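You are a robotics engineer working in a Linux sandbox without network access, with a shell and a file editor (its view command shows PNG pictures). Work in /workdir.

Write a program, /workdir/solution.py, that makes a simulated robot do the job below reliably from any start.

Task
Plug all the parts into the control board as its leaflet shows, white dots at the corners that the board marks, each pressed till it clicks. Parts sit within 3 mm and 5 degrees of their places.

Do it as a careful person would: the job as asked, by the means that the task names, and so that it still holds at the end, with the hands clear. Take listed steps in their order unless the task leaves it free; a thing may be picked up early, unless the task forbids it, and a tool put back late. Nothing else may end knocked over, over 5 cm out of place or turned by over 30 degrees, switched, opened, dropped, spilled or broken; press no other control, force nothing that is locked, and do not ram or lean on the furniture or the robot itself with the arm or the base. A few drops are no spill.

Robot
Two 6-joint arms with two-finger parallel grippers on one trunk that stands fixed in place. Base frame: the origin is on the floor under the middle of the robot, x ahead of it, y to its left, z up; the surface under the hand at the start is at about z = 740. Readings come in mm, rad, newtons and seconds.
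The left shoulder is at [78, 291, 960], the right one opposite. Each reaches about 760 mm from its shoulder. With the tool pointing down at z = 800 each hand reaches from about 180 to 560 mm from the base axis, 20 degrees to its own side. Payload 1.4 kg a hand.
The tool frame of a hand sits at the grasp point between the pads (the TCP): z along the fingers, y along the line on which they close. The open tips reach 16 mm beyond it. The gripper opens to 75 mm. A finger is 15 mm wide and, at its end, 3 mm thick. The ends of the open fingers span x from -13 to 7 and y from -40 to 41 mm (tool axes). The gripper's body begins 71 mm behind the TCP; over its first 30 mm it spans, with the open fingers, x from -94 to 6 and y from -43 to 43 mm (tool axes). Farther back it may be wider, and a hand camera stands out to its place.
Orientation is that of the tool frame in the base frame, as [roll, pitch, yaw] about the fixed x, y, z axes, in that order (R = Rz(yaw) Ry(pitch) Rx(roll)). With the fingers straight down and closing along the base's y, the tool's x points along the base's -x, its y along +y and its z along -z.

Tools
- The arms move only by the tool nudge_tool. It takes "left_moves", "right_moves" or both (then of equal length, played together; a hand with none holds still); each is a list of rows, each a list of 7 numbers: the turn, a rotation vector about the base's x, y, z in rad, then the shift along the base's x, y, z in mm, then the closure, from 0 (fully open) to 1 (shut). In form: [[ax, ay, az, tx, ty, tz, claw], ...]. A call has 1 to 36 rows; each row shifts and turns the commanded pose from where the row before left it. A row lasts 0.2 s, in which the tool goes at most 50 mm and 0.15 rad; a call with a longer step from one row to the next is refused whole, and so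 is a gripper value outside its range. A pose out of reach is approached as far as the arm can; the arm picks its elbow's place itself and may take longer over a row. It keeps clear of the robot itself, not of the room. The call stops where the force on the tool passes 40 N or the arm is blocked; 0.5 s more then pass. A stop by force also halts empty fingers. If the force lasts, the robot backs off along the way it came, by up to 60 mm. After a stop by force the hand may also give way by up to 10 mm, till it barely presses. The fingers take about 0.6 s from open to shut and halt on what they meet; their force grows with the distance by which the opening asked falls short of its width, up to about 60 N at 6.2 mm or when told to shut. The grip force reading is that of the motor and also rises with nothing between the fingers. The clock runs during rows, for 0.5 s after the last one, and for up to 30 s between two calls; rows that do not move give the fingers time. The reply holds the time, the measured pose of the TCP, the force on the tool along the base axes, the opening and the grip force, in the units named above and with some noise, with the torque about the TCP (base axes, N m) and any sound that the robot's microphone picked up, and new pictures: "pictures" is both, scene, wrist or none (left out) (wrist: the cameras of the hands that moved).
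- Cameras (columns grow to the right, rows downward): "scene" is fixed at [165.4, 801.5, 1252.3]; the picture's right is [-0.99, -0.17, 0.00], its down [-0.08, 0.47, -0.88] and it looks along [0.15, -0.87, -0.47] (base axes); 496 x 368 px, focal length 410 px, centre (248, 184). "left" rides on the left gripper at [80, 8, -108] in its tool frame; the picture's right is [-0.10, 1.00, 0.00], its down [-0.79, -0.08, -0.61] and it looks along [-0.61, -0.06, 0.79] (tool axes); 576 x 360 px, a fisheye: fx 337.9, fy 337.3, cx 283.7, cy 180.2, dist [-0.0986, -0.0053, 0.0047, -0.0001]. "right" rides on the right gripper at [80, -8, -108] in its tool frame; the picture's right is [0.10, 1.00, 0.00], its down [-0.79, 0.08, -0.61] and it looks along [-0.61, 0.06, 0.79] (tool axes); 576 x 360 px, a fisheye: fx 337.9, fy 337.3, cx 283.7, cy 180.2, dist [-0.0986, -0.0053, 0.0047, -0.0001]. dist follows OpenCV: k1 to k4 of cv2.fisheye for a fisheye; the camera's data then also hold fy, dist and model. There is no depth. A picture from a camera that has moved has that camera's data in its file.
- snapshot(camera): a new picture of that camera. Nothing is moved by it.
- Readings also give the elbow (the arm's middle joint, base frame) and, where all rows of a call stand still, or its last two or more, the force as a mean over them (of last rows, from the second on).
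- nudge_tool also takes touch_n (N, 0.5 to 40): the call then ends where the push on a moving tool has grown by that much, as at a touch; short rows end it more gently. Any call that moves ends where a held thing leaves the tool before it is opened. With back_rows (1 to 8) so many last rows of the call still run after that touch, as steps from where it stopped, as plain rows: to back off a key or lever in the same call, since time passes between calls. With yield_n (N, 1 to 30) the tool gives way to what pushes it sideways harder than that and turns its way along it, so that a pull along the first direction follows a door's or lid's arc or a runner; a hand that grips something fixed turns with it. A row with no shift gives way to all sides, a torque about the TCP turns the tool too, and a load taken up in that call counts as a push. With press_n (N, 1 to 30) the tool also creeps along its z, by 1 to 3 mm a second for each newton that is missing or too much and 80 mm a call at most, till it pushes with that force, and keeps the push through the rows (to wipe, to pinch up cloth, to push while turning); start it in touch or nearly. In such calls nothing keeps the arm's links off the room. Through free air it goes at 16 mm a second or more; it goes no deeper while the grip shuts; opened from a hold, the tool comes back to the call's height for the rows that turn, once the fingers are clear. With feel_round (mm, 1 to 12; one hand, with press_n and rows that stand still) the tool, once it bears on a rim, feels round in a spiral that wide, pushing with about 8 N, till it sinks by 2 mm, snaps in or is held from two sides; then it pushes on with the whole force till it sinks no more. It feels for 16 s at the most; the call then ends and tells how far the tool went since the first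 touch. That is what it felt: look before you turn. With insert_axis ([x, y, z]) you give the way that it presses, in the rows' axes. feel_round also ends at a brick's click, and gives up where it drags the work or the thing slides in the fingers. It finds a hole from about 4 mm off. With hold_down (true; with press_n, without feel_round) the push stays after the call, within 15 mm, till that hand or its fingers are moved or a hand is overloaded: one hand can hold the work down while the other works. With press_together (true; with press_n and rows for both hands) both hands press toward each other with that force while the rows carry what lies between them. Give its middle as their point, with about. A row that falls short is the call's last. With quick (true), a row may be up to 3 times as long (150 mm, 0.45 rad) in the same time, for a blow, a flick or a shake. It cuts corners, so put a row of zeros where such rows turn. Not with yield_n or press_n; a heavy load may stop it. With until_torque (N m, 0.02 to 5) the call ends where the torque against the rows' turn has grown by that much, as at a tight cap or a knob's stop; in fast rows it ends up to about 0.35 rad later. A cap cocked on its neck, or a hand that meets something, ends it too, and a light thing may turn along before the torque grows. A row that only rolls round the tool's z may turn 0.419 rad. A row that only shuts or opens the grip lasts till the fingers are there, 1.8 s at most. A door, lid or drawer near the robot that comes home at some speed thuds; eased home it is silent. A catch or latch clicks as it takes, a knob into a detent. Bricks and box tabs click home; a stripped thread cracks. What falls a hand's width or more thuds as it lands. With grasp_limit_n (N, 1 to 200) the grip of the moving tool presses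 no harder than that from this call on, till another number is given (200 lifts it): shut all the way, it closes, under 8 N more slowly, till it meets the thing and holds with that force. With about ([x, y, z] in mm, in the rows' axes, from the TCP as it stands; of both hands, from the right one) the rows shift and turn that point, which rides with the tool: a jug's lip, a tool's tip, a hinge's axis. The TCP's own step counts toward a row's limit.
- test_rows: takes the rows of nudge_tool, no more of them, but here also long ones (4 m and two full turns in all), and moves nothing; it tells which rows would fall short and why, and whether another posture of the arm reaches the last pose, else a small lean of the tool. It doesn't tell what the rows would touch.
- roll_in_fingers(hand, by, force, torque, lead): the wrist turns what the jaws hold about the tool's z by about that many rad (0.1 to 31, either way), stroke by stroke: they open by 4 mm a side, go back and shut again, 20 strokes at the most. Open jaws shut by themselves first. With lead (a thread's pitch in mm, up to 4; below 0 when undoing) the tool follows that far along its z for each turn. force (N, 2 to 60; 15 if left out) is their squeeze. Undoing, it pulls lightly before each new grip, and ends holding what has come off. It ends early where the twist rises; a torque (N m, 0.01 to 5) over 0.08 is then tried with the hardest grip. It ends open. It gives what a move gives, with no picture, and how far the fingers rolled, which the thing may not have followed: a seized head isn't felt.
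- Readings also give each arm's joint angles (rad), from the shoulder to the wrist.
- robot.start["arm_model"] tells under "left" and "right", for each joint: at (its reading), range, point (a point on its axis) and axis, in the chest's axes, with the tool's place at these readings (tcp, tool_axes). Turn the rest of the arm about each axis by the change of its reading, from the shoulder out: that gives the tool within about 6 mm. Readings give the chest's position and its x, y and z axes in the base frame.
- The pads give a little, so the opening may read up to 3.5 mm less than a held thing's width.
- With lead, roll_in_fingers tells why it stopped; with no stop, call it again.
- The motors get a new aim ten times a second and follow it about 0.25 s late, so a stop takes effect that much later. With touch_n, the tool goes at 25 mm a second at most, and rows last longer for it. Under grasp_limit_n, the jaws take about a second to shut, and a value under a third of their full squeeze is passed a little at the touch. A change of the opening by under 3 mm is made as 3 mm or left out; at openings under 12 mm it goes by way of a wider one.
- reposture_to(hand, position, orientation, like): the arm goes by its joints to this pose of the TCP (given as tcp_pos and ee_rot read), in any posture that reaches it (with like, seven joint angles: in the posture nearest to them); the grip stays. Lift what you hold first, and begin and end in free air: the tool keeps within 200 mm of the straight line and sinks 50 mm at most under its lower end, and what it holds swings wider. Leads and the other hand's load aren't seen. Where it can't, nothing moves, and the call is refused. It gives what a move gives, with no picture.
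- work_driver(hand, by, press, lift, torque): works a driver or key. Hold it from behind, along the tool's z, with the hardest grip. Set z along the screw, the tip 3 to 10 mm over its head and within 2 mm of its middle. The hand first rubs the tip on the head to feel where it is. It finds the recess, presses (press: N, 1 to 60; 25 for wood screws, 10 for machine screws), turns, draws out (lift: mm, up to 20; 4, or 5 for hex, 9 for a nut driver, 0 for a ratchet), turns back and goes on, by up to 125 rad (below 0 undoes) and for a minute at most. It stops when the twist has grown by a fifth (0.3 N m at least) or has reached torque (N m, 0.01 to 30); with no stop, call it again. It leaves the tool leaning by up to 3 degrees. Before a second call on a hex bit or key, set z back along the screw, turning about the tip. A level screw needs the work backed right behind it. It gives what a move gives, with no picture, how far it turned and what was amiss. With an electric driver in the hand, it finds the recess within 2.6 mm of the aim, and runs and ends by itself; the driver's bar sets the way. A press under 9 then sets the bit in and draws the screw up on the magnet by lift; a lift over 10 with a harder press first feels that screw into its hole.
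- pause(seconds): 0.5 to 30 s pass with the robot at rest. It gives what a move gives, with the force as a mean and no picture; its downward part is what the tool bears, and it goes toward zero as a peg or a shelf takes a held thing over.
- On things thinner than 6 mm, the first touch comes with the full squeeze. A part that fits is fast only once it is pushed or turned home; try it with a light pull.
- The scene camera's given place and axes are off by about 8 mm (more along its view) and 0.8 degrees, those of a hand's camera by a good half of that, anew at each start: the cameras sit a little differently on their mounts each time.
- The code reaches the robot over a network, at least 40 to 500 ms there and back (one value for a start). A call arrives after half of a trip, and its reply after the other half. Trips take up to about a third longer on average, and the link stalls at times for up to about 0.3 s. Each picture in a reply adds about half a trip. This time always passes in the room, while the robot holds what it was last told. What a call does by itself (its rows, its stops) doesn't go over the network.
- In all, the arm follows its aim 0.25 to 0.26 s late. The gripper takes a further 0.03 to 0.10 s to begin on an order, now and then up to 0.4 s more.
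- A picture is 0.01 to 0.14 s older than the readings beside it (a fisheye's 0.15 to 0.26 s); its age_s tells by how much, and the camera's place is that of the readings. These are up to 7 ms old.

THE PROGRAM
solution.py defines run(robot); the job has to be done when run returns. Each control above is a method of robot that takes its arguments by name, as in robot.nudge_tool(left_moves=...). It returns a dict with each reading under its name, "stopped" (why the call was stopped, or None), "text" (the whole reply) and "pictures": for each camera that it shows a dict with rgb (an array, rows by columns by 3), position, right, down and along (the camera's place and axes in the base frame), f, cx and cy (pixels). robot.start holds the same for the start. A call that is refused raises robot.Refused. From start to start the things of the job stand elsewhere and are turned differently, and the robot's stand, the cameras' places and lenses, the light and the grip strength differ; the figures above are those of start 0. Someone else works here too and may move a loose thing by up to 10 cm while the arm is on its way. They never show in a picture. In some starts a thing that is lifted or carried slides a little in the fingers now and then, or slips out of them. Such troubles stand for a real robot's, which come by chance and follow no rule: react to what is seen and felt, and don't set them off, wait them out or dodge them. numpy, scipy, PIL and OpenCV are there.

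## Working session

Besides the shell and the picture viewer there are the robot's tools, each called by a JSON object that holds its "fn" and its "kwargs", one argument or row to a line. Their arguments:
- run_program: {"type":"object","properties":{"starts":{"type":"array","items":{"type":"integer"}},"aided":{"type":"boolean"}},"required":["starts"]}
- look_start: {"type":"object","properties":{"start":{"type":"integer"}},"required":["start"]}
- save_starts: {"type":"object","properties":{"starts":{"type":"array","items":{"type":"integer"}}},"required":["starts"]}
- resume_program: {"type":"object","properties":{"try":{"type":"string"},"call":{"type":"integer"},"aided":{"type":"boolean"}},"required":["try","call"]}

Start 0 reads:
time_s: 0.0
left_tcp_pos: [292.8, 156.6, 987.1]
left_ee_rot: [-3.134, -0.007, 3.135]
left_wrist_force: [0.2, 0.0, -0.2]
left_ft_torque: [-0.01, 0.01, 0.04]
left_finger_gap: 75.0
left_grip_force: 0.0
left_joint angles: [0.473, 0.155, 0.0, 1.632, 1.358, 1.56, 0.466]
left_elbow: [113.8, 271.8, 1221.0]
right_tcp_pos: [280.2, -429.8, 961.8]
right_ee_rot: [3.141, -0.019, 3.131]
right_wrist_force: [0.5, 0.5, -0.3]
right_ft_torque: [-0.02, 0.0, 0.02]
right_finger_gap: 75.0
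right_grip_force: 0.0
right_joint angles: [-0.454, 0.105, 0.0, 1.791, 1.264, 1.58, -0.443]
right_elbow: [103.2, -320.9, 1223.0]
chest position: [0.1, 0.1, 960.0]
chest axes: [[1.0, 0.0004, 0.0], [-0.0004, 1.0, 0.0], [0.0, 0.0, 1.0]]
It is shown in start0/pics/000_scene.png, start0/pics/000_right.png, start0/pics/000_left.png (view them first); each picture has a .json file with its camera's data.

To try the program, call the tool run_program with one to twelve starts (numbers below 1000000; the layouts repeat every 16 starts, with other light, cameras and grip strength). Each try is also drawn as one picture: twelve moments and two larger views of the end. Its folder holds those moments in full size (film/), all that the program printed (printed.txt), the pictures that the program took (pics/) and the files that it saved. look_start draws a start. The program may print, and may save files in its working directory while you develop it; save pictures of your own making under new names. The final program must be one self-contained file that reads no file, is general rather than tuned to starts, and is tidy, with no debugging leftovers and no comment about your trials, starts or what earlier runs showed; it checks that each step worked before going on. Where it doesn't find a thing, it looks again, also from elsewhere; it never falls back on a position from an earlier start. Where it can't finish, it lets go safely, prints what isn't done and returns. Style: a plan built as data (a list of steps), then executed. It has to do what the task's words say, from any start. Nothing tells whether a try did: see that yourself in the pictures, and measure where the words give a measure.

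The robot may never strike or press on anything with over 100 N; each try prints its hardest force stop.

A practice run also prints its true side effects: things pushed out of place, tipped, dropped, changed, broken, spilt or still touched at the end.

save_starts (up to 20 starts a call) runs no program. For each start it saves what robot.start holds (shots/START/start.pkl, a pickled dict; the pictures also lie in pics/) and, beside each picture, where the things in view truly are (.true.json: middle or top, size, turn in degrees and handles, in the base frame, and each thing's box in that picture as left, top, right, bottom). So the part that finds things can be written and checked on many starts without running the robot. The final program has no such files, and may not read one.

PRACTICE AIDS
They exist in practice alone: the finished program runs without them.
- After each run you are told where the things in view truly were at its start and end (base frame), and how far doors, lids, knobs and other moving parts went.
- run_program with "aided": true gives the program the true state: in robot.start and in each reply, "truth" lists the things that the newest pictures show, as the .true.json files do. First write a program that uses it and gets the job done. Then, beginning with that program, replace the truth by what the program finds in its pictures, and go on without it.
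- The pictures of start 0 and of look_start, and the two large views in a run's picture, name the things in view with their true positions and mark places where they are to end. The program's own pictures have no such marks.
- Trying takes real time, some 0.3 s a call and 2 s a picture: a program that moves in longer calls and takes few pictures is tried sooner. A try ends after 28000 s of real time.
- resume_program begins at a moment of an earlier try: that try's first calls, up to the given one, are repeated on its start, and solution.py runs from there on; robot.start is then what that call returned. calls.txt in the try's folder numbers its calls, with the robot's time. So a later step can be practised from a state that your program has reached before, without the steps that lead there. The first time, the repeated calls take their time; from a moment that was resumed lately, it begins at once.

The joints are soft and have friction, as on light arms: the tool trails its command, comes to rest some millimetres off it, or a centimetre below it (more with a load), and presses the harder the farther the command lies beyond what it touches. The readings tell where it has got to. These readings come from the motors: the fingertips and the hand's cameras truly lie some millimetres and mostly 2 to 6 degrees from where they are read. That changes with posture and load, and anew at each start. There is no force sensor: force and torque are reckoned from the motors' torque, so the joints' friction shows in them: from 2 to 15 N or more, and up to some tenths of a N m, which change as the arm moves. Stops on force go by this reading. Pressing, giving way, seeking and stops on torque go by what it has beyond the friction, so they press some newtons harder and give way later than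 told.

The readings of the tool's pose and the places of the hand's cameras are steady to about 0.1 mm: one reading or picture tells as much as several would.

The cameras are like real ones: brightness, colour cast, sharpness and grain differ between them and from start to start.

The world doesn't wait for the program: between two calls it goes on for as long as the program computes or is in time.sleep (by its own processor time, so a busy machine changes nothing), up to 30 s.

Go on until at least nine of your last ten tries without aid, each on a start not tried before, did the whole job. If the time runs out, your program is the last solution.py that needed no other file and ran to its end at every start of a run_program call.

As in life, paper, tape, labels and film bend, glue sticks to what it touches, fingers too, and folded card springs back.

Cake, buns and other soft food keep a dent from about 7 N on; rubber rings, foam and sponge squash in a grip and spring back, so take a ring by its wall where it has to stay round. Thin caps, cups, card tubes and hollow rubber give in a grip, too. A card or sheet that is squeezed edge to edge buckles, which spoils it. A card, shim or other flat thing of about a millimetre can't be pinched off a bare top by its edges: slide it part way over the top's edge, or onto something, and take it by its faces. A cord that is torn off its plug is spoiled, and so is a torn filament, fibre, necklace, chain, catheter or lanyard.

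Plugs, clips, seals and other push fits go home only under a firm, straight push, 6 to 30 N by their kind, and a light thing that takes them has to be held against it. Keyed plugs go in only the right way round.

```bash
cd /workdir; ls -laR . | head -50; cat start0/pics/*.json; nproc; free -g; python3 -c "import cv2, scipy, numpy; print(cv2.__version__, scipy.__version__, numpy.__version__)"; python3 --version; pip list 2>/dev/null
```

```text
.:
total 16
drwxr-xr-x  4 agent agent 4096 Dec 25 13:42 .
drwxr-xr-x 22 root  root  4096 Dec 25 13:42 ..
drwxr-xr-x  2 agent agent 4096 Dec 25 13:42 pics
drwxr-xr-x  3 agent agent 4096 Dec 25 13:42 start0

./pics:
total 8
drwxr-xr-x 2 agent agent 4096 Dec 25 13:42 .
drwxr-xr-x 4 agent agent 4096 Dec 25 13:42 ..

./start0:
total 12
drwxr-xr-x 3 agent agent 4096 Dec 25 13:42 .
drwxr-xr-x 4 agent agent 4096 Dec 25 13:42 ..
drwxr-xr-x 2 agent agent 4096 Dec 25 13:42 pics

./start0/pics:
total 936
drwxr-xr-x 2 agent agent   4096 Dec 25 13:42 .
drwxr-xr-x 3 agent agent   4096 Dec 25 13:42 ..
-rw-r--r-- 1 agent agent    275 Jan  1  1970 000_left.json
-rw-r--r-- 1 agent agent 310609 Jan  1  1970 000_left.png
-rw-r--r-- 1 agent agent    273 Jan  1  1970 000_right.json
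-rw-r--r-- 1 agent agent 331122 Jan  1  1970 000_right.png
-rw-r--r-- 1 agent agent    196 Jan  1  1970 000_scene.json
-rw-r--r-- 1 agent agent 294271 Jan  1  1970 000_scene.png
{"position": [213.2, 164.9, 1093.7], "right": [0.1051, 0.9944, -0.0089], "down": [0.791, -0.0782, 0.6069], "along": [0.6028, -0.0707, -0.7947], "f": 337.9, "cx": 283.7, "cy": 180.2, "fy": 337.3, "dist": [-0.0986, -0.0053, 0.0047, -0.0001], "model": "fisheye", "age_s": 0.234}{"position": [202.8, -437.6, 1071.0], "right": [-0.0879, 0.9961, 0.0009], "down": [0.7994, 0.07, 0.5967], "along": [0.5943, 0.0531, -0.8024], "f": 337.9, "cx": 283.7, "cy": 180.2, "fy": 337.3, "dist": [-0.0986, -0.0053, 0.0047, -0.0001], "model": "fisheye", "age_s": 0.197}{"position": [165.4, 801.5, 1252.3], "right": [-0.9863, -0.1651, 0.0], "down": [-0.0779, 0.465, -0.8819], "along": [0.1456, -0.8698, -0.4715], "f": 409.7, "cx": 248.0, "cy": 184.0, "age_s": 0.061}2
               total        used        free      shared  buff/cache   available
Mem:               3           0           3           0           0           3
Swap:              0           0           0
4.12.0 1.16.1 2.3.5
Python 3.13.15
```

View /workdir/start0/pics/000_scene.png

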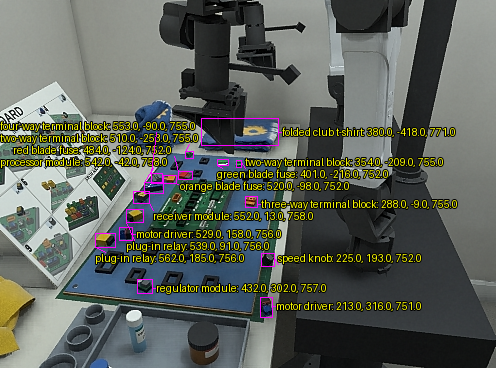

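View /workdir/start0/pics/000_right.png

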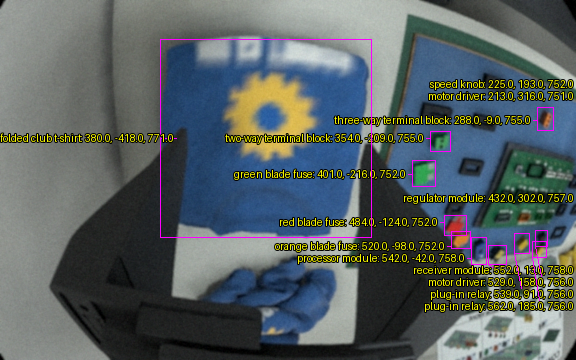

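View /workdir/start0/pics/000_left.png

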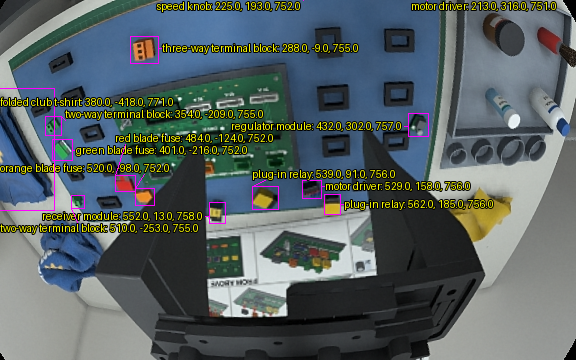

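{"fn": "save_starts", "kwargs": {
  "starts": [0,1,2,3,4,5,6,7,8,9,10,11,12,13,14,15]
}}

```text
shots/0: start.pkl, pics/000_scene.true.json, pics/000_right.true.json, pics/000_left.true.json
shots/1: start.pkl, pics/000_scene.true.json, pics/000_right.true.json, pics/000_left.true.json
shots/2: start.pkl, pics/000_scene.true.json, pics/000_right.true.json, pics/000_left.true.json
shots/3: start.pkl, pics/000_scene.true.json, pics/000_right.true.json, pics/000_left.true.json
shots/4: start.pkl, pics/000_scene.true.json, pics/000_right.true.json, pics/000_left.true.json
shots/5: start.pkl, pics/000_scene.true.json, pics/000_right.true.json, pics/000_left.true.json
shots/6: start.pkl, pics/000_scene.true.json, pics/000_right.true.json, pics/000_left.true.json
shots/7: start.pkl, pics/000_scene.true.json, pics/000_right.true.json, pics/000_left.true.json
shots/8: start.pkl, pics/000_scene.true.json, pics/000_right.true.json, pics/000_left.true.json
shots/9: start.pkl, pics/000_scene.true.json, pics/000_right.true.json, pics/000_left.true.json
shots/10: start.pkl, pics/000_scene.true.json, pics/000_right.true.json, pics/000_left.true.json
shots/11: start.pkl, pics/000_scene.true.json, pics/000_right.true.json, pics/000_left.true.json
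shots/12: start.pkl, pics/000_scene.true.json, pics/000_right.true.json, pics/000_left.true.json
shots/13: start.pkl, pics/000_scene.true.json, pics/000_right.true.json, pics/000_left.true.json
shots/14: start.pkl, pics/000_scene.true.json, pics/000_right.true.json, pics/000_left.true.json
shots/15: start.pkl, pics/000_scene.true.json, pics/000_right.true.json, pics/000_left.true.json
```

```bash
cd /workdir; ls -R shots/0; cat shots/0/pics/000_scene.true.json; echo; python3 -c "
import pickle
d=pickle.load(open('shots/0/start.pkl','rb'))
for k,v in d.items():
    if k=='pictures':
        for c,p in v.items(): print(c,{a:(b if a!='rgb' else b.shape) for a,b in p.items()})
    else: print(k,v)
"
```

```text
shots/0:
pics
start.pkl

shots/0/pics:
000_left.json
000_left.png
000_left.true.json
000_right.json
000_right.png
000_right.true.json
000_scene.json
000_scene.png
000_scene.true.json
{"time_s": 0.0, "things": [{"name": "processor module", "centre": [542.0, -42.0, 758.0], "size": [45.0, 19.0, 19.0], "yaw": -153.0, "tilt": 0, "foot_top_z": [748.0, 767.0], "box": [144, 182, 163, 193]}, {"name": "regulator module", "centre": [432.0, 302.0, 757.0], "size": [16.0, 22.0, 19.0], "yaw": 69.0, "tilt": 0, "foot_top_z": [748.0, 767.0], "box": [137, 279, 152, 293]}, {"name": "receiver module", "centre": [552.0, 13.0, 758.0], "size": [20.0, 30.0, 20.0], "yaw": 73.0, "tilt": 0, "foot_top_z": [748.0, 768.0], "box": [133, 191, 149, 203]}, {"name": "motor driver", "centre": [213.0, 316.0, 751.0], "size": [23.0, 17.0, 22.0], "yaw": -63.0, "tilt": 97, "foot_top_z": [739.0, 764.0], "box": [260, 297, 272, 317]}, {"name": "motor driver", "centre": [529.0, 158.0, 756.0], "size": [23.0, 17.0, 22.0], "yaw": 105.0, "tilt": 90, "foot_top_z": [748.0, 765.0], "box": [119, 227, 132, 240]}, {"name":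 "plug-in relay", "centre": [539.0, 91.0, 756.0], "size": [23.0, 16.0, 31.0], "yaw": -37.0, "tilt": 90, "foot_top_z": [748.0, 764.0], "box": [126, 209, 143, 222]}, {"name": "plug-in relay", "centre": [562.0, 185.0, 756.0], "size": [23.0, 16.0, 31.0], "yaw": 86.0, "tilt": 90, "foot_top_z": [748.0, 764.0], "box": [95, 233, 115, 247]}, {"name": "green blade fuse", "centre": [401.0, -216.0, 752.0], "size": [29.0, 9.0, 30.0], "yaw": 18.0, "tilt": 90, "foot_top_z": [748.0, 757.0], "box": [217, 159, 228, 165]}, {"name": "orange blade fuse", "centre": [520.0, -98.0, 752.0], "size": [29.0, 9.0, 30.0], "yaw": -84.0, "tilt": 90, "foot_top_z": [748.0, 757.0], "box": [163, 175, 176, 183]}, {"name": "red blade fuse", "centre": [484.0, -124.0, 752.0], "size": [29.0, 9.0, 30.0], "yaw": 82.0, "tilt": 90, "foot_top_z": [748.0, 757.0], "box": [178, 171, 192, 179]}, {"name": "two-way terminal block", "centre": [354.0, -209.0, 755.0], "size": [15.0, 15.0, 22.0], "yaw": 10.0, "tilt": 90, "foot_top_z": [748.0, 763.0], "box": [236, 160, 241, 167]}, {"name": "two-way terminal block", "centre": [510.0, -253.0, 755.0], "size": [15.0, 15.0, 22.0], "yaw": 164.0, "tilt": 90, "foot_top_z": [748.0, 763.0], "box": [185, 151, 193, 158]}, {"name": "three-way terminal block", "centre": [288.0, -9.0, 755.0], "size": [23.0, 15.0, 22.0], "yaw": -9.0, "tilt": 90, "foot_top_z": [748.0, 763.0], "box": [245, 196, 257, 207]}, {"name": "four-way terminal block", "centre": [553.0, -90.0, 755.0], "size": [30.0, 15.0, 22.0], "yaw": -54.0, "tilt": 90, "foot_top_z": [748.0, 763.0], "box": [151, 173, 162, 183]}, {"name": "speed knob", "centre": [225.0, 193.0, 752.0], "size": [20.0, 20.0, 16.0], "yaw": -56.0, "tilt": 29, "foot_top_z": [738.0, 766.0], "box": [261, 253, 274, 266]}, {"name": "folded club t-shirt", "centre":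 [380.0, -418.0, 771.0], "size": [215.0, 244.0, 21.0], "yaw": -89.0, "tilt": 0, "foot_top_z": [761.0, 781.0], "box": [201, 118, 278, 145]}]}
stopped None
text time_s: 0.0
left_tcp_pos: [292.8, 156.6, 987.1]
left_ee_rot: [-3.134, -0.007, 3.135]
left_wrist_force: [0.2, 0.0, -0.2]
left_ft_torque: [-0.01, 0.01, 0.04]
left_finger_gap: 75.0
left_grip_force: 0.0
left_joint angles: [0.473, 0.155, 0.0, 1.632, 1.358, 1.56, 0.466]
left_elbow: [113.8, 271.8, 1221.0]
right_tcp_pos: [280.2, -429.8, 961.8]
right_ee_rot: [3.141, -0.019, 3.131]
right_wrist_force: [0.5, 0.5, -0.3]
right_ft_torque: [-0.02, 0.0, 0.02]
right_finger_gap: 75.0
right_grip_force: 0.0
right_joint angles: [-0.454, 0.105, 0.0, 1.791, 1.264, 1.58, -0.443]
right_elbow: [103.2, -320.9, 1223.0]
chest position: [0.1, 0.1, 960.0]
chest axes: [[1.0, 0.0004, 0.0], [-0.0004, 1.0, 0.0], [0.0, 0.0, 1.0]]
time_s 0.0
left_tcp_pos [292.8, 156.6, 987.1]
left_ee_rot [-3.134, -0.007, 3.135]
left_wrist_force [0.2, 0.0, -0.2]
left_ft_torque [-0.01, 0.01, 0.04]
left_finger_gap 75.0
left_grip_force 0.0
left_joint angles [0.473, 0.155, 0.0, 1.632, 1.358, 1.56, 0.466]
left_elbow [113.8, 271.8, 1221.0]
right_tcp_pos [280.2, -429.8, 961.8]
right_ee_rot [3.141, -0.019, 3.131]
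right_wrist_force [0.5, 0.5, -0.3]
right_ft_torque [-0.02, 0.0, 0.02]
right_finger_gap 75.0
right_grip_force 0.0
right_joint angles [-0.454, 0.105, 0.0, 1.791, 1.264, 1.58, -0.443]
right_elbow [103.2, -320.9, 1223.0]
chest position [0.1, 0.1, 960.0]
chest axes [[1.0, 0.0004, 0.0], [-0.0004, 1.0, 0.0], [0.0, 0.0, 1.0]]
scene {'position': array([ 165.4,  801.5, 1252.3]), 'right': array([-0.9863, -0.1651,  0.    ]), 'down': array([-0.0779,  0.465 , -0.8819]), 'along': array([ 0.1456, -0.8698, -0.4715]), 'f': 409.7, 'cx': 248.0, 'cy': 184.0, 'age_s': 0.061, 'rgb': (368, 496, 3)}
right {'position': array([ 202.8, -437.6, 1071. ]), 'right': array([-8.790e-02,  9.961e-01,  9.000e-04]), 'down': array([0.7994, 0.07  , 0.5967]), 'along': array([ 0.5943,  0.0531, -0.8024]), 'f': 337.9, 'cx': 283.7, 'cy': 180.2, 'fy': 337.3, 'dist': array([-0.0986, -0.0053,  0.0047, -0.0001]), 'model': 'fisheye', 'age_s': 0.197, 'rgb': (360, 576, 3)}
left {'position': array([ 213.2,  164.9, 1093.7]), 'right': array([ 0.1051,  0.9944, -0.0089]), 'down': array([ 0.791 , -0.0782,  0.6069]), 'along': array([ 0.6028, -0.0707, -0.7947]), 'f': 337.9, 'cx': 283.7, 'cy': 180.2, 'fy': 337.3, 'dist': array([-0.0986, -0.0053,  0.0047, -0.0001]), 'model': 'fisheye', 'age_s': 0.234, 'rgb': (360, 576, 3)}
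arm_model {'left': {'at': [0.47368, 0.15481, 0.0, 1.63241, 1.35787, 1.5605, 0.46548], 'range': [[-2.58309, 3.01942], [-1.53589, 2.05949], [0.0, 0.0], [0.03491, 3.05433], [-1.53589, 1.53589], [0.03491, 3.10669], [-2.05949, 2.05949]], 'point': [[60.0, 300.0, -40.9], [77.8, 290.9, 0.0], [77.8, 290.9, 0.0], [114.0, 272.3, 260.8], [338.4, 157.2, 266.8], [373.4, 139.4, 192.7], [337.9, 157.1, 157.5]], 'axis': [[0.0, 0.0, -1.0], [0.4562, 0.8899, 0.0], [0.0, 0.0, 0.0], [0.4562, 0.8899, 0.0], [0.4562, 0.8899, 0.0], [0.8899, -0.4562, -0.0036], [0.0078, 0.0075, 0.9999]], 'slides': [False, False, False, False, False, False, False], 'tcp': [292.9, 156.5, 26.9], 'tool_axes': [[-0.9999, 0.0082, 0.0078], [0.0082, 0.9999, -0.0075], [-0.0078, -0.0075, -0.9999]]}, 'right': {'at': [-0.45379, 0.10437, 0.0, 1.79141, 1.26362, 1.5797, -0.44349], 'range': [[-2.58309, 3.01942], [-1.53589, 2.05949], [0.0, 0.0], [0.03491, 3.05433], [-1.53589, 1.53589], [0.03491, 3.10669], [-2.05949, 2.05949]], 'point': [[60.0, -300.0, -40.9], [78.0, -308.7, 0.0], [78.0, -308.7, 0.0], [102.7, -320.8, 262.6], [328.6, -431.0, 241.2], [362.9, -447.7, 166.5], [326.7, -430.4, 131.9]], 'axis': [[0.0, 0.0, 1.0], [0.4384, 0.8988, 0.0], [0.0, 0.0, 0.0], [0.4384, 0.8988, 0.0], [0.4384, 0.8988, 0.0], [-0.8987, 0.4383, 0.0178], [-0.02, -0.0002, -0.9998]], 'slides': [False, False, False, False, False, False, False], 'tcp': [280.1, -430.0, 1.8], 'tool_axes': [[-0.9998, 0.0101, 0.02], [0.0101, 1.0, -0.0004], [-0.02, -0.0002, -0.9998]]}}
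```

```bash
cd /workdir; mkdir -p v; cat > mont.py <<'E'
import sys, cv2, numpy as np
def mont(files, cols, scale, out, labels=None):
    ims=[cv2.imread(f) if isinstance(f,str) else f for f in files]
    ims=[cv2.resize(i,None,fx=scale,fy=scale,interpolation=cv2.INTER_CUBIC) for i in ims]
    h=max(i.shape[0] for i in ims); w=max(i.shape[1] for i in ims)
    rows=(len(ims)+cols-1)//cols
    M=np.zeros((rows*h,cols*w,3),np.uint8)
    for k,i in enumerate(ims):
        r,c=divmod(k,cols); M[r*h:r*h+i.shape[0],c*w:c*w+i.shape[1]]=i
        if labels: cv2.putText(M,str(labels[k]),(c*w+3,r*h+14),0,0.5,(0,255,255),1)
    cv2.imwrite(out,M)
if __name__=='__main__':
    mont(sys.argv[4:],int(sys.argv[2]),float(sys.argv[3]),sys.argv[1])
E
python3 mont.py v/a.png 1 2.6 shots/0/pics/000_left.png
python3 mont.py v/b.png 4 1 $(for i in 0 1 2 3 4 5 6 7 8 9 10 11 12 13 14 15; do echo shots/$i/pics/000_scene.png; done)
```

```text
(no output)
```

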